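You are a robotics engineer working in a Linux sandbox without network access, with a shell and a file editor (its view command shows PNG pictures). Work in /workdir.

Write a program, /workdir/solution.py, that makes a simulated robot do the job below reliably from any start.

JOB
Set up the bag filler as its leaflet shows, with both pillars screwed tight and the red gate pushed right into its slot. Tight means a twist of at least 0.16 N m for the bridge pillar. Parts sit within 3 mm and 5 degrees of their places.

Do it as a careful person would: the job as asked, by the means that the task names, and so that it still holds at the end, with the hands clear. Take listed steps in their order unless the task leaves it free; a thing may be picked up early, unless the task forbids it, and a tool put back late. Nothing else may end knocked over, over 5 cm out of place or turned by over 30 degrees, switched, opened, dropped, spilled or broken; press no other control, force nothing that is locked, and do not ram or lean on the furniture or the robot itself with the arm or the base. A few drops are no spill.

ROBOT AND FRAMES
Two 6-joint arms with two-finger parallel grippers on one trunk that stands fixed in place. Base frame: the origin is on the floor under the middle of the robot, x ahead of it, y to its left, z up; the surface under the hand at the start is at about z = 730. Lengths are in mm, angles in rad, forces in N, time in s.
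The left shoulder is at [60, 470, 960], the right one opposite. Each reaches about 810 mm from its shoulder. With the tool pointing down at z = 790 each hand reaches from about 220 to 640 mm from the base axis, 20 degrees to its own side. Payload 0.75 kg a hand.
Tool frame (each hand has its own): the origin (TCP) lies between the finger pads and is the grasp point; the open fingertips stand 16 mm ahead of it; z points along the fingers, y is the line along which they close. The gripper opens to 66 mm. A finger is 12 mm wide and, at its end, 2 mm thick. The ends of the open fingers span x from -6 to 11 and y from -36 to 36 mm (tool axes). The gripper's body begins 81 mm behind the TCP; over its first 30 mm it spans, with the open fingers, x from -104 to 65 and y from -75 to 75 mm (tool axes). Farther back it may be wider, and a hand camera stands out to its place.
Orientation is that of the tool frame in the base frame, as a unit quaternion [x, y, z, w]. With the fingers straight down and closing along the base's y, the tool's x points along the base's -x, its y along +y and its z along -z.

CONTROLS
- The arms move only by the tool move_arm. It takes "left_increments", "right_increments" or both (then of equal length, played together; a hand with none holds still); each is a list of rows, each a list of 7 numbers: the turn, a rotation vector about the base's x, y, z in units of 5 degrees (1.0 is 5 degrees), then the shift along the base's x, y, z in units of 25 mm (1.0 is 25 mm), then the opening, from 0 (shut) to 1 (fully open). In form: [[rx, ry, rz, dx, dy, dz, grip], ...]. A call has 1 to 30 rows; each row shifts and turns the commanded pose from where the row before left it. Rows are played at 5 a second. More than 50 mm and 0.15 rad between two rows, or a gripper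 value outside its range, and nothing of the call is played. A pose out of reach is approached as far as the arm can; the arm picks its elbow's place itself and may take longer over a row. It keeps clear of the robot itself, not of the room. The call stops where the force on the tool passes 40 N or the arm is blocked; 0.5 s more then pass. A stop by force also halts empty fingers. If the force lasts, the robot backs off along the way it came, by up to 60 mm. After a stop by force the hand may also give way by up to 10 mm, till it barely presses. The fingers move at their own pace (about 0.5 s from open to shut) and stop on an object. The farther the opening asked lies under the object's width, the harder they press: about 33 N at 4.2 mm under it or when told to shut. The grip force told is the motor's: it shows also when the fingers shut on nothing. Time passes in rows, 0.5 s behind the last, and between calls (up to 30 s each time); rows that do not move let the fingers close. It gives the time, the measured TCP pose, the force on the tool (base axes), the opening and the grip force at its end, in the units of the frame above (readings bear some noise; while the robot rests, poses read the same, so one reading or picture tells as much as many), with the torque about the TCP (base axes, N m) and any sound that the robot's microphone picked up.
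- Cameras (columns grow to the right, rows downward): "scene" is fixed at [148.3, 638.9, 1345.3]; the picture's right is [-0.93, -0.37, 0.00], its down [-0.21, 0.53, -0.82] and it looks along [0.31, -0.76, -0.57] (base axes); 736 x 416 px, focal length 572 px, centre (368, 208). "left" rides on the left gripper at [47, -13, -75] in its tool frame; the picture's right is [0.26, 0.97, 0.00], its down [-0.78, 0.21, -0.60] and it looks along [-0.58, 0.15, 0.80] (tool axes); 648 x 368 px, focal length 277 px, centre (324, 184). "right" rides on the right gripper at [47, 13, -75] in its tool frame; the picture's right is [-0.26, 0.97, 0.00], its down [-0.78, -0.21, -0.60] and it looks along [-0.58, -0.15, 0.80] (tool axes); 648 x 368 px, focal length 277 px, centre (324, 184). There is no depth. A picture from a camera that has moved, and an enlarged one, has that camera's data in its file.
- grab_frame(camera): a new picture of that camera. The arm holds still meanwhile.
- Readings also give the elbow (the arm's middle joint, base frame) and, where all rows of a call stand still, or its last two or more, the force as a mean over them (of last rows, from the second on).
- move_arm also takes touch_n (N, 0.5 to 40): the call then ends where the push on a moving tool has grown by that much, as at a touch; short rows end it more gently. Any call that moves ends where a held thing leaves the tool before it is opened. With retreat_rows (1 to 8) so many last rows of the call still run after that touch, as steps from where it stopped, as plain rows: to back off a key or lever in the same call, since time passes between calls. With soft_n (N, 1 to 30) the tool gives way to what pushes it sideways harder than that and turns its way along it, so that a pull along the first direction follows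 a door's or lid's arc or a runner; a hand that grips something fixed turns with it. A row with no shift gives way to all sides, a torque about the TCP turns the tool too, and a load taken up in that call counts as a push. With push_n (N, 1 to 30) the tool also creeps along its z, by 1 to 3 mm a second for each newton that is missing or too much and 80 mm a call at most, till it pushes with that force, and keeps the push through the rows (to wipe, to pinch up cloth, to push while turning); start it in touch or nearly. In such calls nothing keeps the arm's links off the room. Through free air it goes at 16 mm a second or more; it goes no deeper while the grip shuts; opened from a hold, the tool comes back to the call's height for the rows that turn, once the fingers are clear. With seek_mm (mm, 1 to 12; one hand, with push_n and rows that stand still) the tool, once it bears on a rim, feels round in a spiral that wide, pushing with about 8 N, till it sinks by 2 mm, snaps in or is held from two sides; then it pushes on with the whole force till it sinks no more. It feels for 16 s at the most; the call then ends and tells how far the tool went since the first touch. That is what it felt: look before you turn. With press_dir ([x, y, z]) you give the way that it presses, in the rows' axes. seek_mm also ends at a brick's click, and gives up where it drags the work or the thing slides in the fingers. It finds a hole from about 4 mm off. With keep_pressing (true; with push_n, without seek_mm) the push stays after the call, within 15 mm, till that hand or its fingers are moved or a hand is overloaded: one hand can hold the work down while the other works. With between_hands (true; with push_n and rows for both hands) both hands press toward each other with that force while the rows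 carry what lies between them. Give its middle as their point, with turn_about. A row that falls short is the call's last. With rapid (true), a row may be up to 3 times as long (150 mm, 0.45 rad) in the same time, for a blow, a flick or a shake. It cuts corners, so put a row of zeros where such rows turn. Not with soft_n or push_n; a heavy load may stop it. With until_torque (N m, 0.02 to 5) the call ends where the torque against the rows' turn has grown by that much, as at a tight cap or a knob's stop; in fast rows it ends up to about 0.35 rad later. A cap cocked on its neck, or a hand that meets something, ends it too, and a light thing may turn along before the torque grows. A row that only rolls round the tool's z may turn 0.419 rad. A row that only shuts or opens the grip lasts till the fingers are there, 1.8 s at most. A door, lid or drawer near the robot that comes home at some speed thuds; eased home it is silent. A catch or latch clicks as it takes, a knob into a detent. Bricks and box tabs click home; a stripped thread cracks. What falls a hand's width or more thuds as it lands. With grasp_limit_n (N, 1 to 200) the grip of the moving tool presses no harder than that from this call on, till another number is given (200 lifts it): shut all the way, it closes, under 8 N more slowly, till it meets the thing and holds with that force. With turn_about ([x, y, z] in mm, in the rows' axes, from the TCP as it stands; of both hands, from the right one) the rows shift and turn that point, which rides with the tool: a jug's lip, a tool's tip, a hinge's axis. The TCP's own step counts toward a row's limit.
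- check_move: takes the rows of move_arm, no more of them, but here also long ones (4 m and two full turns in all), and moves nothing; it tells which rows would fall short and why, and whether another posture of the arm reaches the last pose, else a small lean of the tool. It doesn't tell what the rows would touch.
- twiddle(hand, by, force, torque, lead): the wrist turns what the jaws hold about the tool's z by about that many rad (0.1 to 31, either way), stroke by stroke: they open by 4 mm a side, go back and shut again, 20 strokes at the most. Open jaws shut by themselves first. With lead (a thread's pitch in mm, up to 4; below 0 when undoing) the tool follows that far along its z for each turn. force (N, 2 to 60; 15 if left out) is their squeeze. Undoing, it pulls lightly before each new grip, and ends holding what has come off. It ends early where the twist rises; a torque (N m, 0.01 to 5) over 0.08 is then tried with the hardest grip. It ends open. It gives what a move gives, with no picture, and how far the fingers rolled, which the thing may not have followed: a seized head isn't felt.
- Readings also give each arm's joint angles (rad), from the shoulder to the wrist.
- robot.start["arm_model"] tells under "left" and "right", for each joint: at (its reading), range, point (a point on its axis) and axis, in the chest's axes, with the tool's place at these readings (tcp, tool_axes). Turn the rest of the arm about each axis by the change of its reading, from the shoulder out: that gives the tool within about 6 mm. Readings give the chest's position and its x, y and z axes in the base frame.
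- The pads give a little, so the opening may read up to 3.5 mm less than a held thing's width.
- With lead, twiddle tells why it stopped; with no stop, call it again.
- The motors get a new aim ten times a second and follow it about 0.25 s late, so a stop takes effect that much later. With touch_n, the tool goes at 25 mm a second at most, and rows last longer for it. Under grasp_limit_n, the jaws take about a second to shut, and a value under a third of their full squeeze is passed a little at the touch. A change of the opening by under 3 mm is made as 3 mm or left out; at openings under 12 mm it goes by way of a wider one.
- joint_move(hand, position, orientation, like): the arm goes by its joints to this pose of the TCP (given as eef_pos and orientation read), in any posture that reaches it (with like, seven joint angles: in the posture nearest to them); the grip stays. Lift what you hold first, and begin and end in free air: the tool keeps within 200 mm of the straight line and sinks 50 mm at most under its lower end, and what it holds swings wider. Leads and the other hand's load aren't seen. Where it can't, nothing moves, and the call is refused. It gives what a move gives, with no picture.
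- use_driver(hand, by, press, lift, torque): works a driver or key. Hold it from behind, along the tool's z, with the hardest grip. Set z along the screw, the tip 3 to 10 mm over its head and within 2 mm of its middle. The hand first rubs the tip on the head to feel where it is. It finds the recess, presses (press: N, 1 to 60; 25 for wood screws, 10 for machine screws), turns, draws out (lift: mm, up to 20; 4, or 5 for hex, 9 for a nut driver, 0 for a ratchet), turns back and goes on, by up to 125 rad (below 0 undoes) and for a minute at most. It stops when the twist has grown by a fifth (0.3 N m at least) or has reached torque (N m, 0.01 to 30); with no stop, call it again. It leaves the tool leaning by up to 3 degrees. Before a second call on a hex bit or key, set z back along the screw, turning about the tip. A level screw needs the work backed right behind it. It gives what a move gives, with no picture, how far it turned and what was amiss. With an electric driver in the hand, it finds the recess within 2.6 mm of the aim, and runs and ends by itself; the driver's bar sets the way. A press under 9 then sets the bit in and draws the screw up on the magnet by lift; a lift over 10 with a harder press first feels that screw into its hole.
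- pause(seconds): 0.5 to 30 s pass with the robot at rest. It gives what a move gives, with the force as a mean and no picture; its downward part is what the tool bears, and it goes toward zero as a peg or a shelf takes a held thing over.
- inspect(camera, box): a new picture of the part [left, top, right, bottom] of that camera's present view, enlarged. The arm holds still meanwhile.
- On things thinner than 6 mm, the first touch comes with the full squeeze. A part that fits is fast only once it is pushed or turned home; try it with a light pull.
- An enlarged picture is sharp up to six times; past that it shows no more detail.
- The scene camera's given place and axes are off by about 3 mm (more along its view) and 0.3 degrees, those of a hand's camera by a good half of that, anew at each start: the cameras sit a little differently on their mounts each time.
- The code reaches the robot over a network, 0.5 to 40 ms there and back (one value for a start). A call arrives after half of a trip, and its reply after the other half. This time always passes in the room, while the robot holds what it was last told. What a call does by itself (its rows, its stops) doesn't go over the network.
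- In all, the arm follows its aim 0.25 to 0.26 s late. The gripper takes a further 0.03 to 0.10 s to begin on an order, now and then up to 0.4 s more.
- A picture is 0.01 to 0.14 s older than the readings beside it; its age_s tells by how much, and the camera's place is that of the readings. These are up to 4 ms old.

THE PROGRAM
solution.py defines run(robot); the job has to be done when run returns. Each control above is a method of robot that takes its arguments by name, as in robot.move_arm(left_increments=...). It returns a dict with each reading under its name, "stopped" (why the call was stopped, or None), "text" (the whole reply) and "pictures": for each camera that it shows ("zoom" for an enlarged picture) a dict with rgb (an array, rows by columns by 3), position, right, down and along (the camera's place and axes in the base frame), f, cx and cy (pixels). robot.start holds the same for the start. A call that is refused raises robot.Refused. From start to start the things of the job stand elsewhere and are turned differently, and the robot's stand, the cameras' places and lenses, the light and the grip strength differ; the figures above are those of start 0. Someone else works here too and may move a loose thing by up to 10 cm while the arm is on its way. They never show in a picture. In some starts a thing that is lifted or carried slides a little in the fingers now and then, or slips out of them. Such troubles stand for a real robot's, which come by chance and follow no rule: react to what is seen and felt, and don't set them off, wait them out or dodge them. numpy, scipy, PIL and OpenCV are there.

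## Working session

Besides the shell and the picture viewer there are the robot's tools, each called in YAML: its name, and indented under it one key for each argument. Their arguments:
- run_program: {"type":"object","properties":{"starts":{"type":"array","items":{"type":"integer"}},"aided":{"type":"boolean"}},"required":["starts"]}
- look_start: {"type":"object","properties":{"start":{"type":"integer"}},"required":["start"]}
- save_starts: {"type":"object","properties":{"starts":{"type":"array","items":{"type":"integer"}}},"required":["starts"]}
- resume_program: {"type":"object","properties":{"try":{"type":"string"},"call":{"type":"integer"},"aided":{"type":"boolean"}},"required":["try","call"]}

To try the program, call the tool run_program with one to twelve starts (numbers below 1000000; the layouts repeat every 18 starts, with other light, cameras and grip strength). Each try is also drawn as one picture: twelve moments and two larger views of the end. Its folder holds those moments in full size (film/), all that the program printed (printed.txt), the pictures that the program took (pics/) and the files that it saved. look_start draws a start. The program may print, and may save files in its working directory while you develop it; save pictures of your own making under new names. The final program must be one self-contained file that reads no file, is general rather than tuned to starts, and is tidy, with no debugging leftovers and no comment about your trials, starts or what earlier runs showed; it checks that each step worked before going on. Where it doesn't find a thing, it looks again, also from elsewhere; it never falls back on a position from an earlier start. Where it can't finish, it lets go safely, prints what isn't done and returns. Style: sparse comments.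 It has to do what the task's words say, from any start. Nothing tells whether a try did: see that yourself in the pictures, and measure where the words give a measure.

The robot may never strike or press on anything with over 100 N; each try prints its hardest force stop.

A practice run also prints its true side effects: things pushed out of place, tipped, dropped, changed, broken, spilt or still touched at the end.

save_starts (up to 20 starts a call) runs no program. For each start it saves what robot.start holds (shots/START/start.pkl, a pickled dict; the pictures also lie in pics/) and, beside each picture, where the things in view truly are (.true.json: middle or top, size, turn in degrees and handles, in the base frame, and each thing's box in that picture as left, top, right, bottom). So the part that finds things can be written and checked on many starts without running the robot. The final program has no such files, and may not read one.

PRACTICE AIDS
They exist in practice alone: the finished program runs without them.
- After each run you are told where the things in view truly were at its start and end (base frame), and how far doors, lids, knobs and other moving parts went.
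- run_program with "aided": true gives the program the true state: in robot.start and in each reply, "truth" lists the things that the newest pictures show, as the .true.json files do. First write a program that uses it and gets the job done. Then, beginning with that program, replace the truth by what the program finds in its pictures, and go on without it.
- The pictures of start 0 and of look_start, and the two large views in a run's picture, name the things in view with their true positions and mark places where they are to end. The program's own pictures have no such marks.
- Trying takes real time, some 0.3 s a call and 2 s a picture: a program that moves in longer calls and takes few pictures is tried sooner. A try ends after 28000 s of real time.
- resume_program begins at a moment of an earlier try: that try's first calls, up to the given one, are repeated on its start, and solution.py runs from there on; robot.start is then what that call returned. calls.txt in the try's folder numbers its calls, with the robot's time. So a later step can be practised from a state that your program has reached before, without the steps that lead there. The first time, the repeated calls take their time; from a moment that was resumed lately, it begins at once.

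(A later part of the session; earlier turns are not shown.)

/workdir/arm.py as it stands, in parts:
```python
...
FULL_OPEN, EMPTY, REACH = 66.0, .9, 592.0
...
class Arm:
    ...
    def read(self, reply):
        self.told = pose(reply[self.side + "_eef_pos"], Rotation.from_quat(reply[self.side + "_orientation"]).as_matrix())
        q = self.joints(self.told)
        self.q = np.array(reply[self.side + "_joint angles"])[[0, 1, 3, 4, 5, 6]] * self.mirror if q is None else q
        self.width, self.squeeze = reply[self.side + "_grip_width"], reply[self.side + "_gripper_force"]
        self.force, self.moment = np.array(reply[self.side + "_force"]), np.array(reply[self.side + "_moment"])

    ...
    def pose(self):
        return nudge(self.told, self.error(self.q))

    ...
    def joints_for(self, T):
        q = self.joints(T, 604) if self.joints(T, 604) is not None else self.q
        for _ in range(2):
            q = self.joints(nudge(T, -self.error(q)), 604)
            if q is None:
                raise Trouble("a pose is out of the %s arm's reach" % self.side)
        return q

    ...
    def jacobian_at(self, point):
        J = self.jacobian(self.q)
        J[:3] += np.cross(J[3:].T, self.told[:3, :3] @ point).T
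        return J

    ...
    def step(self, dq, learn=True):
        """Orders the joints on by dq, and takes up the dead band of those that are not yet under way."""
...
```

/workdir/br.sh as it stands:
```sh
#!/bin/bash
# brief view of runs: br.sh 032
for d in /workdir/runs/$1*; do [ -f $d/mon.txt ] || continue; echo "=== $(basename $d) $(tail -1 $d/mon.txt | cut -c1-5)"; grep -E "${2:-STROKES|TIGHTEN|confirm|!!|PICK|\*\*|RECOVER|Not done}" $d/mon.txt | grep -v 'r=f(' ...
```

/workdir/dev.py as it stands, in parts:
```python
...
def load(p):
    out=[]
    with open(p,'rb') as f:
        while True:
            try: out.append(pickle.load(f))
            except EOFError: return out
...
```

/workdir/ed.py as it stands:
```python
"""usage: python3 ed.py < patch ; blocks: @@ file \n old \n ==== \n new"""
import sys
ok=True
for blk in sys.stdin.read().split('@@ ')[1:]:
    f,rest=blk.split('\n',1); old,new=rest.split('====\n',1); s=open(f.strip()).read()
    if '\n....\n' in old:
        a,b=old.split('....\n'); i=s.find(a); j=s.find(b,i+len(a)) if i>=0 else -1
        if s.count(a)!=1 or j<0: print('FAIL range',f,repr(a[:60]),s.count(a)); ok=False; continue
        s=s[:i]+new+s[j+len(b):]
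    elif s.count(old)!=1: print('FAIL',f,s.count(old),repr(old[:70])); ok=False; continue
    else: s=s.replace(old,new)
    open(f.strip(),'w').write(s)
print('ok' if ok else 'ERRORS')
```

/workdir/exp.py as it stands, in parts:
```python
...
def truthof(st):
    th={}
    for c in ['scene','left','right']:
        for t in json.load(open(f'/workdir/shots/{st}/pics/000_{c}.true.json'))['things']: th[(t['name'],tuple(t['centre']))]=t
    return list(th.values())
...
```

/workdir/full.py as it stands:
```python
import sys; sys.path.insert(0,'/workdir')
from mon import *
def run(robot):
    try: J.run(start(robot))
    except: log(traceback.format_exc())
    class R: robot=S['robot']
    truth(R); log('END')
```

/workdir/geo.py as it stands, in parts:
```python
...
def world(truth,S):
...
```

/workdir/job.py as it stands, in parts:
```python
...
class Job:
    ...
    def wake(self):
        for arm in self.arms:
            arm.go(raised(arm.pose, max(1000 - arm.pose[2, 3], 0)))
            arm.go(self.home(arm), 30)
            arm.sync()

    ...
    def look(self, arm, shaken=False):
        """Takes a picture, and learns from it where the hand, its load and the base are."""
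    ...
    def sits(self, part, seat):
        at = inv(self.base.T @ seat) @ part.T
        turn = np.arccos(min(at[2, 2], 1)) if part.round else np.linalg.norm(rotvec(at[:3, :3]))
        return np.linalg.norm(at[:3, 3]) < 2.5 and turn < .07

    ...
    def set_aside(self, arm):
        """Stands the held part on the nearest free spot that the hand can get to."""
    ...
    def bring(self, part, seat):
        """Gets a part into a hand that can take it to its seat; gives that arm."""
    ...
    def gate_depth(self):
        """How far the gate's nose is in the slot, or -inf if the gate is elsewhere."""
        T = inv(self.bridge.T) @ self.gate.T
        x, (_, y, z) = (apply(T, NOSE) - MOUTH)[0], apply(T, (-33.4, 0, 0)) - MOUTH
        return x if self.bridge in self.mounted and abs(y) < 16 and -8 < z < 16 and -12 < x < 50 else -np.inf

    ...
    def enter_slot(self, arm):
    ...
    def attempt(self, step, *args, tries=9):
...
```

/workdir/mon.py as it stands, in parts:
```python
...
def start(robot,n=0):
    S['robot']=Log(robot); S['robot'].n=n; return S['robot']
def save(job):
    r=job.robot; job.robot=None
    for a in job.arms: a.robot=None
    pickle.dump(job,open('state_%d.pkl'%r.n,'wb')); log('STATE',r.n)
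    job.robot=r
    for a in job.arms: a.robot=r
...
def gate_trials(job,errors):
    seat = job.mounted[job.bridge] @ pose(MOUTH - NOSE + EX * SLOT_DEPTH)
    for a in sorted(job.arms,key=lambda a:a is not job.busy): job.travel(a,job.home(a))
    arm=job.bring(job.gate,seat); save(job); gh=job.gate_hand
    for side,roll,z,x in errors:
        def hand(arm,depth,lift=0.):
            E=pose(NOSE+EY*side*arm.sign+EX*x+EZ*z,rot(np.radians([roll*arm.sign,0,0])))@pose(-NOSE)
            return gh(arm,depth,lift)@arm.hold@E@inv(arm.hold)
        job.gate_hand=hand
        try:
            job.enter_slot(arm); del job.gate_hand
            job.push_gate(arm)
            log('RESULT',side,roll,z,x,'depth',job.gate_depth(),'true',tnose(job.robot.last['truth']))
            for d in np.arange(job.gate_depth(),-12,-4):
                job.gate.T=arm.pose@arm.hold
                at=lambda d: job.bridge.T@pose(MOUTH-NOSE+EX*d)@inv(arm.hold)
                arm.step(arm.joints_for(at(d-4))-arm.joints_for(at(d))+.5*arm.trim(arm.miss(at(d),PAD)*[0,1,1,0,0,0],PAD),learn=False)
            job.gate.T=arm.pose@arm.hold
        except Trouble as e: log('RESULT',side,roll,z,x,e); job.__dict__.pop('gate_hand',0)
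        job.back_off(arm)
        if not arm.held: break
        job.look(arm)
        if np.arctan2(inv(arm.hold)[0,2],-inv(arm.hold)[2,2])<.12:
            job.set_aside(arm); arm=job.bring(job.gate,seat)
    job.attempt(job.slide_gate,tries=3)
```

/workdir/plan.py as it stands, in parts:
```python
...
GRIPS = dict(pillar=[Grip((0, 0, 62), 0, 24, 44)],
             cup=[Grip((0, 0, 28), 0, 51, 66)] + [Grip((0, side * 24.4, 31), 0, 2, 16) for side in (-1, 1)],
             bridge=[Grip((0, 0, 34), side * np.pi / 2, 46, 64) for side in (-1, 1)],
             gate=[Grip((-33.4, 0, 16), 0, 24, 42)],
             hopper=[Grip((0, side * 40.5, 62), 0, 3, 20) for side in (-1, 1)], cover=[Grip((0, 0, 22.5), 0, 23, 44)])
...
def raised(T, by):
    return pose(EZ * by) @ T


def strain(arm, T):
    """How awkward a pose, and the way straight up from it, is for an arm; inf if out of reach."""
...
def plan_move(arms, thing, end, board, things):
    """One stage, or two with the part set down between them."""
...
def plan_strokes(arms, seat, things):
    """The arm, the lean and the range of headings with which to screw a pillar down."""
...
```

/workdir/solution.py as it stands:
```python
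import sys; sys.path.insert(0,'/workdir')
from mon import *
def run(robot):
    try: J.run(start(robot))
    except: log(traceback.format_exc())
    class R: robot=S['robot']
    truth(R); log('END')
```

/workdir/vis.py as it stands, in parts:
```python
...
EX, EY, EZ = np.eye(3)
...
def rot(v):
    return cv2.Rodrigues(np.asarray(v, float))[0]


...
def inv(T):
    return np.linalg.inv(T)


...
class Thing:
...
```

```bash
cd /workdir; cp job.py tmp/job_v5.py; cp arm.py tmp/arm_v5.py; python3 ed.py <<'E'
@@ arm.py
        self.grip = self.width / FULL_OPEN
====
        self.grip = min(self.width / FULL_OPEN, 1.0)
@@ arm.py
    def lead(self, A, B, frame, point, steer, may_turn=False):
....
        return self.step(dq, learn=False)
====
    def lead(self, A, B, frame, point, steer, may_rise=False):
        """A step from A to B, outward, that takes up the given shares of the miss in a frame's x, y, z, roll and yaw.
        The shoulder and the elbow jerk when they turn round, so they keep their way."""
        axes, free = np.kron(np.eye(2), frame[:3, :3].T)[[0, 1, 2, 3, 5]], [0, 1, 3, 4, 5]
        J, miss = axes @ self.jacobian_at(point), axes @ self.miss(A, point)
        dq = self.joints_for(B) - self.joints_for(A)
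        bend = max(dq[2], 0)
        dq[free] += np.linalg.solve(J[:, free], miss * steer + J[:, 2] * bend)
        dq[2] -= bend
        dq[1] = dq[1] if may_rise and miss[2] > 1.5 else max(dq[1], 0)
        return self.step(dq, learn=False)
@@ job.py
LANDING, DIP, ENTRY = -6.5, .15, (1, 1.6, 2.2, 2.9, 3.5, 4, 5, 6, 7, 8.5, 10)
====
LANDING, DIP, ENTRY = -6.5, .15, (1, 1.6, 2.2, 2.9, 3.5, 4, 5.2, 6.5, 8, 9.5, 11, 13)
@@ job.py
        side = np.interp(depth, (ENTRY[0], 3.5, 5, 10), (4.3, -3, -3, 0)) * arm.sign
        yaw = np.interp(depth, (4, 7, 10), (.135, .05, 0)) * arm.sign
        dip = np.interp(depth, (LANDING, -4.5, 3.5, 10), (DIP, .12, .09, .04))
====
        side = np.interp(depth, (ENTRY[0], 3.5, 6, 13), (4.3, -3, -3, -.5)) * arm.sign
        yaw = np.interp(depth, (4, 7, 10, 13), (.135, .08, .04, .01)) * arm.sign
        dip = np.interp(depth, (LANDING, -4.5, 3.5, 10, 13), (DIP, .12, .09, .04, .025))
@@ job.py
(0, 0, .6, .3, 0), a >= 4))
====
(0, 0, .6, .3, 0)))
@@ job.py
        if not self.sits(self.gate, seat):
            if self.gate_depth() > 3
====
        if not self.sits(self.gate, seat):
            if self.gate_depth() > 3
@@ job.py
                self.enter_slot(self.bring(self.gate, seat))
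====
                handle = pose(GRIPS["gate"][0].point)
                self.enter_slot(self.bring(self.gate, seat @ handle @ pose(R=rot(EY * DIP * 1.3)) @ inv(handle)))
@@ job.py
        for last_leg in (False, True):
            if not self.busy.held:
====
        if self.busy.held and strain(self.busy, self.stages[0].place @ inv(self.busy.hold)) > strain(
                self.busy, self.stages[0].place @ self.stages[0].tool) + 2:
            self.set_aside(self.busy)
        for last_leg in (False, True):
            if not self.busy.held:
@@ job.py
        if arm.held:
            self.look(arm)
            if afresh:
====
        if arm.held:
            self.look(arm, shaken=True)
            if afresh:
@@ job.py
    job.wake()
    try:
====
    try:
        job.attempt(job.wake)
E
python3 - <<'E'
import re
s=open('/workdir/mon.py').read()
s=s.replace("arm=job.bring(job.gate,seat); save(job)","hd=pose(GRIPS['gate'][0].point); seat=seat@hd@pose(R=rot(EY*DIP*1.3))@inv(hd); arm=job.bring(job.gate,seat); save(job)")
open('/workdir/mon.py','w').write(s)
E
cat tmp/sol_gate_trials.py; ls runs/044_start4/state* runs/044_start1/state*
```

```text
FAIL job.py 0 '        if not self.sits(self.gate, seat):\n            if self.gate_de'
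ERRORS
import sys; sys.path.insert(0,'/workdir')
from mon import *
def run(robot):
    job=restore(robot,'032_start1',600)
    try: gate_trials(job,((0,0,0,0),(2,0,0,0),(-2,0,0,0),(0,1,0,0),(0,-1,0,0),(0,0,0,1.5),(0,0,0,-1.5),(0,0,1.5,0),(0,0,-1.5,0)))
    except: log(traceback.format_exc())
    truth(job)
runs/044_start1/state_19.pkl
runs/044_start1/state_238.pkl
runs/044_start1/state_496.pkl
runs/044_start1/state_534.pkl
runs/044_start1/state_579.pkl
runs/044_start1/state_858.pkl
runs/044_start1/state_897.pkl
runs/044_start1/state_933.pkl
runs/044_start1/state_935.pkl
runs/044_start4/state_19.pkl
runs/044_start4/state_208.pkl
runs/044_start4/state_425.pkl
runs/044_start4/state_460.pkl
runs/044_start4/state_523.pkl
runs/044_start4/state_775.pkl
runs/044_start4/state_815.pkl
runs/044_start4/state_870.pkl
runs/044_start4/state_872.pkl
```

```bash
cd /workdir; sed "s/'032_start1',600/'044_start4',523/" tmp/sol_gate_trials.py > solution.py
```

```text
(no output)
```

resume_program:
  try: "044_start4"
  call: 523
  aided: true

```text
start 4: the program ran to its end; ended at 1179 s after 655 calls; force stops 0; side effects: none; picture: runs/045_start4/film.png
truly, at the start (base frame, mm): catch cup middle [420.0, 153.0, 758.0], turned -90.0 degrees; hopper bridge middle [370.0, 0.0, 760.0], turned -90.0 degrees; slide gate middle [406.0, 228.0, 763.0], turned -90.0 degrees; button hopper middle [540.0, -190.0, 782.0], turned -90.0 degrees; hopper cover middle [379.0, -180.0, 754.0], turned 103.0 degrees; bridge pillar middle [550.0, 215.0, 788.0], turned -90.0 degrees; bridge pillar middle [550.0, 155.0, 788.0], turned -90.0 degrees; filler board middle [450.0, 0.0, 744.0], turned -90.0 degrees; filler base middle [510.0, 0.0, 753.0], turned -90.0 degrees
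truly, at the end (base frame, mm): catch cup middle [512.0, -1.0, 774.0], turned -120.0 degrees; hopper bridge middle [508.0, 0.0, 840.0], turned -90.0 degrees; slide gate middle [494.0, -1.0, 854.0], turned -90.0 degrees; button hopper middle [542.0, -190.0, 782.0], turned -90.0 degrees; hopper cover middle [381.0, -180.0, 754.0], turned 103.0 degrees; bridge pillar middle [512.0, 68.0, 805.0], turned -114.0 degrees; bridge pillar middle [512.0, -68.0, 805.0], turned -158.0 degrees; filler base middle [512.0, 0.0, 753.0], turned -90.0 degrees; filler board middle [452.0, 0.0, 744.0], turned -90.0 degrees; bag filler leaflet middle [769.0, 24.0, 863.0], turned -102.0 degrees
```

```bash
cd /workdir; ./br.sh 045 'PICK|RESULT|!!|\*\*|RECOVER|confirm|Trace' 170; grep -A1 -B3 'NOSE' runs/045*/mon.txt | grep -E 'NOSE' | awk '{print}' | sed 's/  */ /g' | grep -vE 'NOSE \[ ?-' | cut -c1-120
```

```text
=== 045_start4 1178 
 527 PICK gate 1 left t36 w24 az0>0 to [493. 2. 836.] cost 7.4
 609 RESULT 0 0 0 0 depth 40.47 true [41.9 0. 0. 0. 0. ]
 650 !! enter_slot Trouble a pose is out of the left arm's reach
 650 RESULT 2 0 0 0 a pose is out of the left arm's reach
 677 PICK gate 1 left t36 w24 az0>0 to [492. 2. 836.] cost 7.7
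 751 RESULT -2 0 0 0 depth 38.97 true [39.5 0. -1.3 2. 0. ]
 768 !! travel Trouble a pose is out of the left arm's reach
 768 RESULT 0 1 0 0 a pose is out of the left arm's reach
 794 !! enter_slot Trouble a pose is out of the left arm's reach
 794 RESULT 0 -1 0 0 a pose is out of the left arm's reach
 822 PICK gate 1 left t36 w24 az0>0 to [493. 2. 836.] cost 7.1
 895 RESULT 0 0 0 1.50 depth 39.48 true [40.7 -1. -0.6 1. 0. ]
 938 !! enter_slot Trouble a pose is out of the left arm's reach
 938 RESULT 0 0 0 -1.50 a pose is out of the left arm's reach
 965 PICK gate 1 left t36 w24 az0>0 to [493. 2. 836.] cost 7.3
1034 RESULT 0 0 1.50 0 depth 40.12 true [40.9 -1. 1. 0. 0. ]
1074 !! enter_slot Trouble a pose is out of the left arm's reach
1074 RESULT 0 0 -1.50 0 a pose is out of the left arm's reach
1101 PICK gate 1 left t36 w24 az0>0 to [493. 2. 836.] cost 7.3
1176 confirm gate [-0.41 -0.59 0.61 -0.04 -0.21 -0.04] gate 0.76/64 gate 0.67/56 gate 0.76/62
 589 NOSE [14.4 -0.9 -0.8 0.9 -1.6 0.2] true [14.2 -1. -3.9 3. 0. ]
 609 NOSE [40.5 -0.8 -1. 0.4 1.2 -0.2] true [41.9 0. 0. 0. 0. ]
 730 NOSE [15.2 -1.8 1.2 0.9 -1.1 0.7] true [14.4 0.3 -1.3 2. 2. ]
 751 NOSE [39. -0.2 -3.9 0. 3.1 -0.1] true [39.5 0. -1.3 2. 0. ]
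 877 NOSE [17.4 -0.1 -0.1 1.1 -0.3 -0. ] true [17.5 0. -1.3 2. 0. ]
 895 NOSE [39.5 -0.4 -1.9 0.2 2.1 0.1] true [40.7 -1. -0.6 1. 0. ]
1017 NOSE [18.1 -0.2 -0.7 0.8 -0.3 0.3] true [18.5 -1. -2.3 2. 0. ]
1034 NOSE [40.1 -0.4 -0.5 0.2 1.8 0.2] true [40.9 -1. 1. 0. 0. ]
1155 NOSE [17.3 -0.5 -1.4 0.7 0.2 -0. ] true [18.5 -1. -2.3 2. 0. ]
1172 NOSE [39.4 -0.1 -1.9 -0.1 1.8 0.1] true [40.5 -1. -1.3 2. 0. ]
```

```bash
cd /workdir; cat p1.py | head -50; python3 - <<'E'
import pickle,glob,sys
sys.path.insert(0,'/workdir')
from job import *
np.set_printoptions(precision=1,suppress=True,linewidth=200)
for r in sorted(glob.glob('/workdir/runs/044*')):
    fs=sorted(glob.glob(r+'/state_*.pkl'),key=lambda f:int(f.split('_')[-1][:-4]))
    if not fs: continue
    j=pickle.load(open(fs[-1],'rb')); print(r[-7:],[np.r_[a.offset[:3],np.degrees(a.offset[3:])] for a in j.arms])
E
```

```text
import pickle,time,sys
from exp import *; from plan import *
class Fake:
    def __init__(s,st): s.start=pickle.load(open(f'shots/{st}/start.pkl','rb'))
def show(c,ss):
    if not ss: return 'NONE'
    return '%.1f '%c+' | '.join('%s t%d az%d>%d (%d,%d)'%(s.arm.side[0],round(np.degrees(np.arccos(np.clip(-s.tool[2,2],-1,1)))),np.degrees(yaw_of(s.pick)+s.grip.heading),np.degrees(yaw_of(s.place)+s.grip.heading),*s.place[:2,3]) for s in ss)
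for st in (map(int,sys.argv[1:]) if len(sys.argv)>1 else range(18)):
    r=Fake(st); arms=[Arm(r,'left'),Arm(r,'right')]; W=world(truthof(st),SHAPES); T={w.name:w for w in W}; base=T['base']; board=T['board']
    if len(W)<9: print(st,'missing',len(W)); continue
    walls=[Thing('table',[Box(None,(-900,-900,-90),(900,900,-9))],board.T),Thing('leaflet',[Box(None,(0,-600,-50),(300,600,400))],board.T@pose((168,0,0),rot(EY*.42)))]
    print('start',st,board.T[:2,3]); t0=time.time()
    P=sorted([w for w in W if w.name=='pillar'],key=lambda t:t.T[1,3])
    for th,tg in [(P[0],(0,-68,16)),(P[1],(0,68,16)),(T['cup'],(0,0,16)),(T['bridge'],(0,0,82)),(T['gate'],(-18,0,102.7)),(T['hopper'],(0,0,108)),(T['cover'],(0,0,171))]:
        others=[w for w in W if w is not th]+walls; end=base.T@pose(tg)
        c,ss=plan_move(arms,th,end,board,others); msg=show(c,ss)
        if th.name=='pillar':
            a,tool,h,sw=plan_strokes(arms,end,others); msg+='   screw %s t%d from %d by %d'%(a.side[0],round(np.degrees(np.arccos(np.clip(-tool[2,2],-1,1)))),np.degrees(h),round(np.degrees(sw)))
        print('   ',th.name,msg); th.T=end
    print('   ',round(time.time()-t0,1),'s')
_start1 [array([ 8.5, -2.7, -3. ,  3.9, -3.2, -3.7]), array([ 9.9,  2.6, -3.3, -2.8, -2.8,  1.4])]
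_start2 [array([-0.7, -6.5,  1. , -0.9, -0.8, -0.9]), array([-0. , -1.4,  0.2,  1.8, -0. , -1.4])]
_start4 [array([ 6. ,  5.3, -0.7,  1.2,  0. , -2.8]), array([ 1.5,  7.4, -0. , -0.2, -2.7,  2.3])]
_start5 [array([ 6.7,  6.4, -1.4,  1.9,  1. ,  1.3]), array([ 4.8,  0.8, -3. , -3.6, -0.9,  4. ])]
_start6 [array([-9.5,  7.4, -1.7,  0.5,  0.9, -1.3]), array([-11.2,  -1. ,  -0.3,   1. ,   1.9,   0.7])]
_start7 [array([ 4.9, -3.2,  0.9,  0.3, -0.9, -2.2]), array([ 8.5, -6.1, -1.8, -3. ,  0.3, -0.7])]
_start9 [array([ 0.1,  4.6, -3.4,  1.5, -1.3, -1.3]), array([-0.2,  0.9, -1.5, -1.4,  1.4, -0.4])]
```

```bash
cd /workdir; cat > p2.py <<'E'
import pickle,time,sys
from exp import *; from job import *
class Fake:
    def __init__(s,st): s.start=pickle.load(open(f'shots/{st}/start.pkl','rb'))
def show(c,ss):
    if not ss: return 'NONE'
    return '%.0f:'%c+'|'.join('%s%d'%(s.arm.side[0],round(np.degrees(np.arccos(np.clip(-s.tool[2,2],-1,1))))) for s in ss)
rng=np.random.default_rng(int(sys.argv[1]))
for st in map(int,sys.argv[3:]):
  for rep in range(int(sys.argv[2])):
    r=Fake(st); arms=[Arm(r,'left'),Arm(r,'right')]; W=world(truthof(st),SHAPES); T={w.name:w for w in W}; base=T['base']; board=T['board']
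    if len(W)<9: print(st,'missing',len(W)); break
    for a in arms: a.offset=rng.normal(size=6)*np.r_[4,4,2,np.radians([2.5,2.5,2.5])]
    walls=[Thing('table',[Box(None,(-900,-900,-90),(900,900,-9))],board.T),Thing('leaflet',[Box(None,(0,-600,-50),(300,600,320))],board.T@pose((168,0,0),rot(EY*.42)))]
    t0=time.time(); out=[]
    P=sorted([w for w in W if w.name=='pillar'],key=lambda t:t.T[1,3])
    for th,tg in [(P[0],(0,-68,21)),(P[1],(0,68,21)),(T['cup'],(0,0,16)),(T['bridge'],(0,0,82)),(T['gate'],(-18.4,0,103)),(T['hopper'],(0,0,108)),(T['cover'],(0,0,171))]:
        others=[w for w in W if w is not th]+walls; end=base.T@pose(tg); hd=pose(GRIPS['gate'][0].point)
        c,ss=plan_move(arms,th,end@hd@pose(R=rot(EY*DIP*1.3))@inv(hd) if th.name=='gate' else end,board,others); msg=show(c,ss)
        if th.name=='pillar':
            try:
                a,tool,h,sw=plan_strokes(arms,raised(end,-5),others); msg+=' s%s%d/%d'%(a.side[0],round(np.degrees(np.arccos(np.clip(-tool[2,2],-1,1)))),round(np.degrees(sw)))
            except Trouble: msg+=' sNONE'
        out.append(th.name[:3]+' '+msg); th.T=end
    print(st,board.T[:2,3].astype(int),'  '.join(out),'%ds'%(time.time()-t0),flush=True)
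E
export OMP_NUM_THREADS=1; (python3 p2.py 1 6 4 14 16 > tmp/pa.txt 2>&1 &  python3 p2.py 2 5 1 10 15 6 > tmp/pb.txt 2>&1; wait); cat tmp/pa.txt tmp/pb.txt
```

```text
4 [450   0] pil 5:l42 sr16/90  pil 1:l18 sl16/90  cup 4:l36  bri 5:r36  gat 8:l36  hop 2:r30  cov 6:r36 2s
4 [450   0] pil 4:l42 sr16/90  pil 1:l18 sl16/90  cup 4:l36  bri 4:r30  gat 8:l36  hop 2:r30  cov 6:r36 2s
4 [450   0] pil 5:l42 sr20/80  pil 1:l18 sl16/90  cup 4:l36  bri 4:r36  gat 8:l36  hop 3:r30  cov 6:r36 2s
4 [450   0] pil 4:l42 sr16/90  pil 1:l18 sl20/90  cup 4:l36  bri 5:l36  gat 8:l36  hop 2:r30  cov 6:r36 2s
4 [450   0] pil 5:l42 sr20/90  pil 1:l18 sl16/90  cup 4:l36  bri 4:l36  gat 8:l36  hop 3:r30  cov 6:r36 2s
4 [450   0] pil 5:l42 sr16/90  pil 1:l18 sl20/90  cup 4:l36  bri 4:r30  gat 8:l36  hop 2:r30  cov 5:r30 2s
14 [450   0] pil 4:l42 sr20/80  pil 1:l18 sl16/80  cup 4:l36  bri 10:r6|l36  gat 8:l36  hop 3:r36  cov 6:r36 2s
14 [450   0] pil 4:l42 sr12/100  pil 1:l18 sl16/90  cup 4:l30  bri 10:r6|l36  gat 7:l30  hop 2:r24  cov 5:r30 2s
14 [450   0] pil 4:l42 sr20/80  pil 1:l18 sl16/80  cup 4:l30  bri 11:r6|l36  gat 8:l36  hop 2:r30  cov 6:r36 2s
14 [450   0] pil 4:l42 sr20/90  pil 1:l18 sl16/90  cup 4:l30  bri 10:r6|l36  gat 7:l36  hop 3:r30  cov 6:r36 2s
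14 [450   0] pil 4:l36 sr16/90  pil 0:l12 sl8/120  cup 2:l12  bri 8:l0|l24  gat 5:l24  hop 2:r30  cov 6:r36 2s
14 [450   0] pil 5:l42 sr20/90  pil 1:l18 sl20/80  cup 4:l36  bri 11:r6|l36  gat 8:l36  hop 3:r36  cov 6:r36 2s
16 [ 450 -150] pil 3:r36 sr0/170  pil 5:l42 sr12/100  cup 0:r12  bri 1:r0  gat 6:l0|r0  hop 0:r6  cov 2:r12 2s
16 [ 450 -150] pil 3:r36 sr0/170  pil 6:l24|r12 sr12/90  cup 0:r12  bri 1:r0  gat 6:l0|r0  hop 0:r6  cov 2:r6 3s
16 [ 450 -150] pil 3:r30 sr0/170  pil 6:l24|r12 sr12/100  cup 0:r6  bri 1:r0  gat 6:l0|r0  hop 0:r6  cov 2:r6 2s
16 [ 450 -150] pil 4:r36 sr0/170  pil 4:l36 sr16/90  cup 0:r12  bri 2:r0  gat 6:l0|r6  hop 0:r6  cov 2:r12 2s
16 [ 450 -150] pil 4:r42 sr0/170  pil 4:l42 sr20/90  cup 1:r12  bri 3:r0  gat 6:l0|r6  hop 0:r12  cov 2:r12 2s
16 [ 450 -150] pil 3:r36 sr0/170  pil 4:l42 sr12/100  cup 0:r12  bri 1:r0  gat 6:l0|r6  hop 0:r6  cov 2:r12 2s
1 [450 -50] pil 5:l18|r6 sr0/170  pil 1:l24 sl24/70  cup 2:r24  bri 5:r24  gat 8:l0|r18  hop 1:r18  cov 4:r24 2s
1 [450 -50] pil 5:l18|r12 sr0/170  pil 1:l24 sl24/70  cup 2:r24  bri 5:r24  gat 9:l0|r24  hop 1:r24  cov 4:r24 2s
1 [450 -50] pil 6:l24|r12 sr0/170  pil 2:l30 sl32/60  cup 2:r24  bri 5:r24  gat 9:l0|r24  hop 1:r24  cov 4:r24 2s
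1 [450 -50] pil 6:l18|r12 sr12/100  pil 2:l30 sl24/60  cup 3:r36  bri 6:r24  gat 10:l0|r30  hop 2:r24  cov 5:r30 2s
1 [450 -50] pil 6:l24|r12 sr0/170  pil 2:l30 sl28/60  cup 2:r24  bri 5:r24  gat 8:l0|r24  hop 1:r24  cov 4:r24 2s
10 [450 -50] pil 5:l18|r12 sr0/170  pil 1:l24 sl24/80  cup 5:l0|r12  bri 8:r0|r24  gat 9:l0|r24  hop 1:r24  cov 4:r24 5s
10 [450 -50] pil 6:l24|r6 sr0/170  pil 2:l30 sr28/70  cup 3:r36  bri 7:r0|r24  gat 8:l0|r18  hop 1:r18  cov 4:r24 3s
10 [450 -50] pil 5:l18|r12 sr0/170  pil 1:l24 sl24/70  cup 3:r36  bri 7:r0|r24  gat 8:l0|r18  hop 1:r24  cov 4:r24 3s
10 [450 -50] pil 6:l24|r12 sr12/110  pil 2:l30 sl28/70  cup 4:r42  bri 8:r0|r30  gat 9:l0|r24  hop 1:r24  cov 4:r30 2s
10 [450 -50] pil 5:l18|r12 sr0/170  pil 1:l24 sl24/80  cup 4:r42  bri 8:r0|r30  gat 9:l0|r24  hop 1:r24  cov 4:r24 2s
15 [ 450 -100] pil 6:l24|r12 sr0/170  pil 2:l30 sr24/70  cup 0:r6  bri 3:r12  gat 7:l0|r12  hop 1:r18  cov 3:r18 2s
15 [ 450 -100] pil 6:l18|r12 sr0/170  pil 2:l30 sr24/70  cup 0:r12  bri 3:r12  gat 7:l0|r12  hop 1:r18  cov 3:r18 2s
15 [ 450 -100] pil 6:l24|r12 sr0/170  pil 3:l36 sr24/70  cup 0:r6  bri 3:r12  gat 7:l0|r12  hop 1:r18  cov 3:r18 2s
15 [ 450 -100] pil 7:l30|r12 sr0/170  pil 3:l36 sr24/70  cup 0:r12  bri 3:r12  gat 7:l0|r12  hop 1:r18  cov 3:r18 2s
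15 [ 450 -100] pil 7:l24|r12 sr0/170  pil 3:l30 sr24/70  cup 0:r12  bri 3:r12  gat 7:l0|r12  hop 1:r18  cov 3:r18 2s
6 [ 450 -100] pil 6:l24|r0 sr0/170  pil 3:l30 sr20/90  cup 3:r30  bri 1:r12  gat 6:l0|r6  hop 0:r12  cov 2:r12 4s
6 [ 450 -100] pil 6:l18|r6 sr0/170  pil 2:l30 sr20/70  cup 3:r36  bri 1:r12  gat 7:l0|r12  hop 0:r12  cov 3:r12 3s
6 [ 450 -100] pil 7:l30|r6 sr0/170  pil 3:l36 sr24/70  cup 3:r36  bri 1:r18  gat 7:l0|r12  hop 1:r18  cov 3:r18 3s
6 [ 450 -100] pil 7:l24|r6 sr0/170  pil 3:l36 sr24/60  cup 3:r36  bri 2:r24  gat 7:l0|r18  hop 1:r18  cov 3:r18 3s
6 [ 450 -100] pil 5:l18|r6 sr0/170  pil 1:l24 sr24/80  cup 3:r36  bri 2:r18  gat 7:l0|r12  hop 1:r18  cov 3:r18 3s
```

```bash
cd /workdir; cp full.py solution.py; du -sh runs/044_start1 runs/044_start1/log.pkl runs/044_start1/pics; df -h /workdir | tail -1; grep -B6 -A3 'slid in' runs/044_start7/mon.txt runs/042_start0/mon.txt | sed 's/  */ /g' | cut -c1-260 | grep -E 'hold|grip|slid'
```

```text
415M	runs/044_start1
/dev/vda        252G  9.3G   72G  12% /
runs/044_start7/mon.txt- 153 grip 0 22.80 32.20 shift [ 0.16 0.03 -1.21 0.06 0.14 0.25]
runs/044_start7/mon.txt- 155 look 32 l [502.6 64.3 841.4] surp [ 0.03 0.12 0.23 -0.08 -0.07 0.09] base [-0.05 -0.01 0. ] pillar 0.54/69 pillar 0.58/80 pillar 0.59/72 pillar 0.63/76 pillar 0.92/105 cam 0.99/106 base 1.00/32 hold [17.53 0.02 23.39 0.01 -1.8 -0.0
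runs/044_start7/mon.txt- 158 grip 44 44.30 0.10 shift [-0.16 0.14 -0.01 0.15 0.01 -0.01]
runs/044_start7/mon.txt: 159 !! lift Trouble the pillar slid in the fingers
runs/042_start0/mon.txt- 89 look 19 l [497. 166.2 826.7] surp [-0.05 -0.01 0.01 -0.01 -0. 0.01] base [0. 0. 0.] pillar 0.94/117 pillar 0.94/117 pillar 0.93/114 pillar 0.38/55 pillar 0.44/64 cam 0.98/130 base 1.00/16 hold [-0.6 0.32 17.81 -0.91 2.28 0.02]
runs/042_start0/mon.txt- 91 grip 44 44.20 0.10 shift [ 0.82 -0.26 1.83 -0.03 -0.14 -0.01]
runs/042_start0/mon.txt: 93 !! lift Trouble the pillar slid in the fingers
```

run_program:
  starts: [3,8,10,11,12,13,14,15,16,17,18,19]
  aided: true

```text
start 3: the program ran to its end; ended at 749 s after 546 calls; force stops 0; side effects: none; picture: runs/046_start3/film.png
truly, at the start (base frame, mm): catch cup middle [370.0, 153.0, 758.0], turned -90.0 degrees; hopper bridge middle [320.0, 0.0, 760.0], turned -90.0 degrees; slide gate middle [356.0, 228.0, 763.0], turned -90.0 degrees; button hopper middle [490.0, -190.0, 782.0], turned -90.0 degrees; hopper cover middle [350.0, -190.0, 754.0], turned -90.0 degrees; bridge pillar middle [500.0, 215.0, 788.0], turned -90.0 degrees; bridge pillar middle [500.0, 155.0, 788.0], turned -90.0 degrees; filler board middle [400.0, 0.0, 744.0], turned -90.0 degrees; filler base middle [460.0, 0.0, 753.0], turned -90.0 degrees; bag filler leaflet middle [696.0, 85.0, 863.0], turned -85.0 degrees
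truly, at the end (base frame, mm): catch cup middle [461.0, -1.0, 774.0], turned -110.0 degrees; hopper bridge middle [456.0, 0.0, 840.0], turned -90.0 degrees; slide gate middle [442.0, 0.0, 854.0], turned -90.0 degrees; button hopper middle [462.0, 1.0, 882.0], turned -56.0 degrees; hopper cover middle [461.0, 0.0, 925.0], turned -42.0 degrees; bridge pillar middle [461.0, 68.0, 805.0], turned -103.0 degrees; bridge pillar middle [461.0, -68.0, 805.0], turned -141.0 degrees
The bag filler is set up.

start 8: the program ran to its end; ended at 902 s after 742 calls; force stops 0; side effects: none; picture: runs/046_start8/film.png
truly, at the start (base frame, mm): catch cup middle [420.0, 103.0, 758.0], turned -90.0 degrees; hopper bridge middle [370.0, -50.0, 760.0], turned -90.0 degrees; slide gate middle [406.0, 178.0, 763.0], turned -90.0 degrees; button hopper middle [540.0, -240.0, 782.0], turned -90.0 degrees; hopper cover middle [345.0, -231.0, 754.0], turned -151.0 degrees; bridge pillar middle [550.0, 165.0, 788.0], turned -90.0 degrees; bridge pillar middle [550.0, 105.0, 788.0], turned -90.0 degrees; filler board middle [450.0, -50.0, 744.0], turned -90.0 degrees; filler base middle [510.0, -50.0, 753.0], turned -90.0 degrees
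truly, at the end (base frame, mm): catch cup middle [511.0, -49.0, 774.0], turned -128.0 degrees; hopper bridge middle [506.0, -50.0, 840.0], turned -90.0 degrees; slide gate middle [492.0, -50.0, 854.0], turned -89.0 degrees; button hopper middle [511.0, -49.0, 882.0], turned -57.0 degrees; hopper cover middle [512.0, -49.0, 925.0], turned -80.0 degrees; bridge pillar middle [510.0, -118.0, 805.0], turned -129.0 degrees; bridge pillar middle [511.0, 18.0, 805.0], turned -96.0 degrees
The bag filler is set up.

start 10: the program ran to its end; ended at 1058 s after 880 calls; force stops 0; side effects: none; picture: runs/046_start10/film.png
truly, at the start (base frame, mm): catch cup middle [436.0, 97.0, 758.0], turned -54.0 degrees; hopper bridge middle [355.0, -45.0, 758.0], turned 47.0 degrees; slide gate middle [406.0, 178.0, 763.0], turned -90.0 degrees; button hopper middle [540.0, -240.0, 782.0], turned -90.0 degrees; hopper cover middle [357.0, -187.0, 754.0], turned 0.0 degrees; bridge pillar middle [550.0, 165.0, 788.0], turned -90.0 degrees; bridge pillar middle [550.0, 105.0, 788.0], turned -90.0 degrees; filler board middle [450.0, -50.0, 744.0], turned -90.0 degrees; filler base middle [510.0, -50.0, 753.0], turned -90.0 degrees; bag filler leaflet middle [780.0, 2.0, 863.0], turned -95.0 degrees
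truly, at the end (base frame, mm): catch cup middle [508.0, -51.0, 774.0], turned -107.0 degrees; hopper bridge middle [503.0, -50.0, 840.0], turned -91.0 degrees; slide gate middle [489.0, -49.0, 854.0], turned -91.0 degrees; button hopper middle [508.0, -50.0, 882.0], turned -90.0 degrees; hopper cover middle [509.0, -50.0, 925.0], turned 47.0 degrees; bridge pillar middle [506.0, -119.0, 805.0], turned -127.0 degrees; bridge pillar middle [509.0, 17.0, 805.0], turned -102.0 degrees
The bag filler is set up.

start 11: the program ran to its end; ended at 857 s after 696 calls; force stops 0; side effects: none; picture: runs/046_start11/film.png
truly, at the start (base frame, mm): catch cup middle [400.0, 45.0, 758.0], turned -56.0 degrees; hopper bridge middle [320.0, -100.0, 760.0], turned -90.0 degrees; slide gate middle [355.0, 128.0, 763.0], turned -90.0 degrees; button hopper middle [490.0, -290.0, 782.0], turned -90.0 degrees; hopper cover middle [376.0, -280.0, 754.0], turned 176.0 degrees; bridge pillar middle [500.0, 115.0, 788.0], turned -90.0 degrees; bridge pillar middle [500.0, 55.0, 788.0], turned -90.0 degrees; filler board middle [400.0, -100.0, 744.0], turned -90.0 degrees; filler base middle [460.0, -100.0, 753.0], turned -90.0 degrees
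truly, at the end (base frame, mm): catch cup middle [462.0, -100.0, 774.0], turned -97.0 degrees; hopper bridge middle [456.0, -99.0, 840.0], turned -90.0 degrees; slide gate middle [442.0, -99.0, 854.0], turned -90.0 degrees; button hopper middle [462.0, -99.0, 882.0], turned -101.0 degrees; hopper cover middle [462.0, -99.0, 925.0], turned 164.0 degrees; bridge pillar middle [461.0, -32.0, 805.0], turned -97.0 degrees; bridge pillar middle [461.0, -168.0, 805.0], turned -74.0 degrees; filler board middle [400.0, -100.0, 744.0], turned -90.0 degrees; filler base middle [461.0, -100.0, 753.0], turned -90.0 degrees
The bag filler is set up.

start 12: the program ran to its end; ended at 785 s after 574 calls; force stops 0; side effects: none; picture: runs/046_start12/film.png
truly, at the start (base frame, mm): catch cup middle [415.0, 139.0, 758.0], turned 178.0 degrees; hopper bridge middle [309.0, 14.0, 760.0], turned 95.0 degrees; slide gate middle [356.0, 228.0, 763.0], turned -90.0 degrees; button hopper middle [490.0, -190.0, 782.0], turned -90.0 degrees; hopper cover middle [313.0, -189.0, 754.0], turned 116.0 degrees; bridge pillar middle [500.0, 215.0, 788.0], turned -90.0 degrees; bridge pillar middle [500.0, 155.0, 788.0], turned -90.0 degrees; filler board middle [400.0, 0.0, 744.0], turned -90.0 degrees; filler base middle [460.0, 0.0, 753.0], turned -90.0 degrees; bag filler leaflet middle [729.0, -43.0, 863.0], turned -106.0 degrees
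truly, at the end (base frame, mm): catch cup middle [460.0, 0.0, 774.0], turned 157.0 degrees; hopper bridge middle [455.0, 1.0, 840.0], turned -90.0 degrees; slide gate middle [441.0, 1.0, 854.0], turned -90.0 degrees; button hopper middle [460.0, 1.0, 882.0], turned -98.0 degrees; hopper cover middle [461.0, 1.0, 925.0], turned 68.0 degrees; bridge pillar middle [459.0, -68.0, 805.0], turned -70.0 degrees; bridge pillar middle [460.0, 68.0, 805.0], turned -108.0 degrees
The bag filler is set up.

start 13: the program ran to its end; ended at 806 s after 648 calls; force stops 0; side effects: none; picture: runs/046_start13/film.png
truly, at the start (base frame, mm): catch cup middle [370.0, 53.0, 758.0], turned -90.0 degrees; hopper bridge middle [320.0, -100.0, 760.0], turned -90.0 degrees; slide gate middle [355.0, 128.0, 763.0], turned -90.0 degrees; button hopper middle [490.0, -290.0, 782.0], turned -90.0 degrees; hopper cover middle [337.0, -270.0, 754.0], turned 86.0 degrees; bridge pillar middle [500.0, 115.0, 788.0], turned -90.0 degrees; bridge pillar middle [500.0, 55.0, 788.0], turned -90.0 degrees; filler board middle [400.0, -100.0, 744.0], turned -90.0 degrees; filler base middle [460.0, -100.0, 753.0], turned -90.0 degrees
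truly, at the end (base frame, mm): catch cup middle [462.0, -98.0, 774.0], turned -129.0 degrees; hopper bridge middle [457.0, -99.0, 840.0], turned -90.0 degrees; slide gate middle [443.0, -98.0, 854.0], turned -90.0 degrees; button hopper middle [462.0, -98.0, 882.0], turned -46.0 degrees; hopper cover middle [463.0, -98.0, 925.0], turned 134.0 degrees; bridge pillar middle [461.0, -31.0, 805.0], turned -100.0 degrees; bridge pillar middle [461.0, -167.0, 805.0], turned -116.0 degrees; filler board middle [401.0, -100.0, 744.0], turned -90.0 degrees; filler base middle [461.0, -99.0, 753.0], turned -90.0 degrees
The bag filler is set up.

start 14: the program ran to its end; ended at 2090 s after 1145 calls; force stops 0; side effects: none; picture: runs/046_start14/film.png
truly, at the start (base frame, mm): catch cup middle [484.0, 145.0, 758.0], turned -78.0 degrees; hopper bridge middle [324.0, -16.0, 758.0], turned 99.0 degrees; slide gate middle [406.0, 228.0, 763.0], turned -90.0 degrees; button hopper middle [540.0, -190.0, 782.0], turned -90.0 degrees; hopper cover middle [423.0, -192.0, 754.0], turned 70.0 degrees; bridge pillar middle [550.0, 215.0, 788.0], turned -90.0 degrees; bridge pillar middle [550.0, 155.0, 788.0], turned -90.0 degrees; filler board middle [450.0, 0.0, 744.0], turned -90.0 degrees; filler base middle [510.0, 0.0, 753.0], turned -90.0 degrees
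truly, at the end (base frame, mm): catch cup middle [511.0, 0.0, 774.0], turned -86.0 degrees; hopper bridge middle [507.0, 0.0, 840.0], turned -90.0 degrees; slide gate middle [480.0, 1.0, 854.0], turned -91.0 degrees; button hopper middle [541.0, -190.0, 782.0], turned -90.0 degrees; hopper cover middle [424.0, -192.0, 754.0], turned 70.0 degrees; bridge pillar middle [511.0, 69.0, 805.0], turned -99.0 degrees; bridge pillar middle [511.0, -67.0, 805.0], turned -168.0 degrees
Not done: the gate, the hopper, the cover (not found: gate).

start 15: the program ran to its end; ended at 1001 s after 802 calls; force stops 0; side effects: none; picture: runs/046_start15/film.png
truly, at the start (base frame, mm): catch cup middle [413.0, -93.0, 758.0], turned -105.0 degrees; hopper bridge middle [325.0, -22.0, 758.0], turned 87.0 degrees; slide gate middle [406.0, 128.0, 763.0], turned -90.0 degrees; button hopper middle [540.0, -290.0, 782.0], turned -90.0 degrees; hopper cover middle [333.0, -304.0, 754.0], turned 166.0 degrees; bridge pillar middle [550.0, 115.0, 788.0], turned -90.0 degrees; bridge pillar middle [550.0, 55.0, 788.0], turned -90.0 degrees; filler base middle [510.0, -100.0, 753.0], turned -90.0 degrees; filler board middle [450.0, -100.0, 744.0], turned -90.0 degrees; bag filler leaflet middle [752.0, -209.0, 863.0], turned -88.0 degrees
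truly, at the end (base frame, mm): catch cup middle [511.0, -98.0, 774.0], turned -109.0 degrees; hopper bridge middle [507.0, -99.0, 840.0], turned -90.0 degrees; slide gate middle [492.0, -98.0, 854.0], turned -90.0 degrees; button hopper middle [511.0, -99.0, 882.0], turned -43.0 degrees; hopper cover middle [512.0, -98.0, 925.0], turned -134.0 degrees; bridge pillar middle [511.0, -167.0, 805.0], turned -115.0 degrees; bridge pillar middle [511.0, -31.0, 805.0], turned -92.0 degrees; filler board middle [451.0, -99.0, 744.0], turned -90.0 degrees
The bag filler is set up.

start 16: the program ran to its end; ended at 784 s after 606 calls; force stops 0; side effects: none; picture: runs/046_start16/film.png
truly, at the start (base frame, mm): catch cup middle [420.0, 3.0, 758.0], turned -90.0 degrees; hopper bridge middle [373.0, -129.0, 760.0], turned 62.0 degrees; slide gate middle [406.0, 78.0, 763.0], turned -90.0 degrees; button hopper middle [540.0, -340.0, 782.0], turned -90.0 degrees; hopper cover middle [329.0, -283.0, 754.0], turned 90.0 degrees; bridge pillar middle [550.0, 65.0, 788.0], turned -90.0 degrees; bridge pillar middle [550.0, 5.0, 788.0], turned -90.0 degrees; filler board middle [450.0, -150.0, 744.0], turned -90.0 degrees; filler base middle [510.0, -150.0, 753.0], turned -90.0 degrees; bag filler leaflet middle [739.0, -247.0, 863.0], turned -91.0 degrees
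truly, at the end (base frame, mm): catch cup middle [512.0, -148.0, 774.0], turned -119.0 degrees; hopper bridge middle [507.0, -148.0, 840.0], turned -90.0 degrees; slide gate middle [493.0, -149.0, 854.0], turned -90.0 degrees; button hopper middle [512.0, -149.0, 882.0], turned -33.0 degrees; hopper cover middle [512.0, -148.0, 925.0], turned 43.0 degrees; bridge pillar middle [511.0, -81.0, 805.0], turned -109.0 degrees; bridge pillar middle [511.0, -217.0, 805.0], turned -86.0 degrees; filler board middle [451.0, -149.0, 744.0], turned -90.0 degrees; filler base middle [511.0, -149.0, 753.0], turned -90.0 degrees
The bag filler is set up.

start 17: the program ran to its end; ended at 878 s after 706 calls; force stops 0; side effects: none; picture: runs/046_start17/film.png
truly, at the start (base frame, mm): catch cup middle [370.0, 53.0, 758.0], turned -90.0 degrees; hopper bridge middle [320.0, -100.0, 760.0], turned -90.0 degrees; slide gate middle [356.0, 128.0, 763.0], turned -90.0 degrees; button hopper middle [490.0, -290.0, 782.0], turned -90.0 degrees; hopper cover middle [322.0, -298.0, 754.0], turned 116.0 degrees; bridge pillar middle [500.0, 115.0, 788.0], turned -90.0 degrees; bridge pillar middle [500.0, 55.0, 788.0], turned -90.0 degrees; filler board middle [400.0, -100.0, 744.0], turned -90.0 degrees; filler base middle [460.0, -100.0, 753.0], turned -90.0 degrees; bag filler leaflet middle [711.0, -185.0, 863.0], turned -99.0 degrees
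truly, at the end (base frame, mm): catch cup middle [461.0, -98.0, 774.0], turned -130.0 degrees; hopper bridge middle [456.0, -98.0, 840.0], turned -91.0 degrees; slide gate middle [442.0, -98.0, 854.0], turned -91.0 degrees; button hopper middle [461.0, -97.0, 882.0], turned -102.0 degrees; hopper cover middle [461.0, -96.0, 925.0], turned 104.0 degrees; bridge pillar middle [462.0, -30.0, 805.0], turned -99.0 degrees; bridge pillar middle [460.0, -166.0, 805.0], turned -116.0 degrees; filler board middle [401.0, -99.0, 744.0], turned -90.0 degrees; filler base middle [461.0, -98.0, 753.0], turned -91.0 degrees
The bag filler is set up.

start 18: the program ran to its end; ended at 872 s after 723 calls; force stops 0; side effects: none; picture: runs/046_start18/film.png
truly, at the start (base frame, mm): catch cup middle [342.0, 103.0, 758.0], turned 18.0 degrees; hopper bridge middle [320.0, -50.0, 760.0], turned -90.0 degrees; slide gate middle [355.0, 178.0, 763.0], turned -90.0 degrees; button hopper middle [490.0, -240.0, 782.0], turned -90.0 degrees; hopper cover middle [329.0, -230.0, 754.0], turned -117.0 degrees; bridge pillar middle [500.0, 165.0, 788.0], turned -90.0 degrees; bridge pillar middle [500.0, 105.0, 788.0], turned -90.0 degrees; filler board middle [400.0, -50.0, 744.0], turned -90.0 degrees; filler base middle [460.0, -50.0, 753.0], turned -90.0 degrees; bag filler leaflet middle [686.0, -122.0, 863.0], turned -89.0 degrees
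truly, at the end (base frame, mm): catch cup middle [460.0, -49.0, 774.0], turned -34.0 degrees; hopper bridge middle [455.0, -49.0, 840.0], turned -90.0 degrees; slide gate middle [441.0, -50.0, 854.0], turned -90.0 degrees; button hopper middle [461.0, -49.0, 882.0], turned -41.0 degrees; hopper cover middle [462.0, -49.0, 925.0], turned -68.0 degrees; bridge pillar middle [460.0, -117.0, 805.0], turned -130.0 degrees; bridge pillar middle [460.0, 19.0, 805.0], turned -90.0 degrees
The bag filler is set up.

start 19: the program ran to its end; ended at 939 s after 750 calls; force stops 0; side effects: none; picture: runs/046_start19/film.png
truly, at the start (base frame, mm): catch cup middle [401.0, 70.0, 758.0], turned -46.0 degrees; hopper bridge middle [362.0, -74.0, 759.0], turned -4.0 degrees; slide gate middle [406.0, 178.0, 763.0], turned -90.0 degrees; button hopper middle [540.0, -240.0, 782.0], turned -90.0 degrees; hopper cover middle [358.0, -227.0, 754.0], turned 60.0 degrees; bridge pillar middle [550.0, 165.0, 788.0], turned -90.0 degrees; bridge pillar middle [550.0, 105.0, 788.0], turned -90.0 degrees; filler board middle [450.0, -50.0, 744.0], turned -90.0 degrees; filler base middle [510.0, -50.0, 753.0], turned -90.0 degrees; bag filler leaflet middle [770.0, -55.0, 863.0], turned -87.0 degrees
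truly, at the end (base frame, mm): catch cup middle [511.0, -50.0, 774.0], turned -87.0 degrees; hopper bridge middle [505.0, -49.0, 840.0], turned -90.0 degrees; slide gate middle [491.0, -48.0, 854.0], turned -90.0 degrees; button hopper middle [511.0, -49.0, 882.0], turned -55.0 degrees; hopper cover middle [510.0, -48.0, 925.0], turned 116.0 degrees; bridge pillar middle [510.0, -117.0, 805.0], turned -142.0 degrees; bridge pillar middle [510.0, 19.0, 805.0], turned -99.0 degrees
The bag filler is set up.
```

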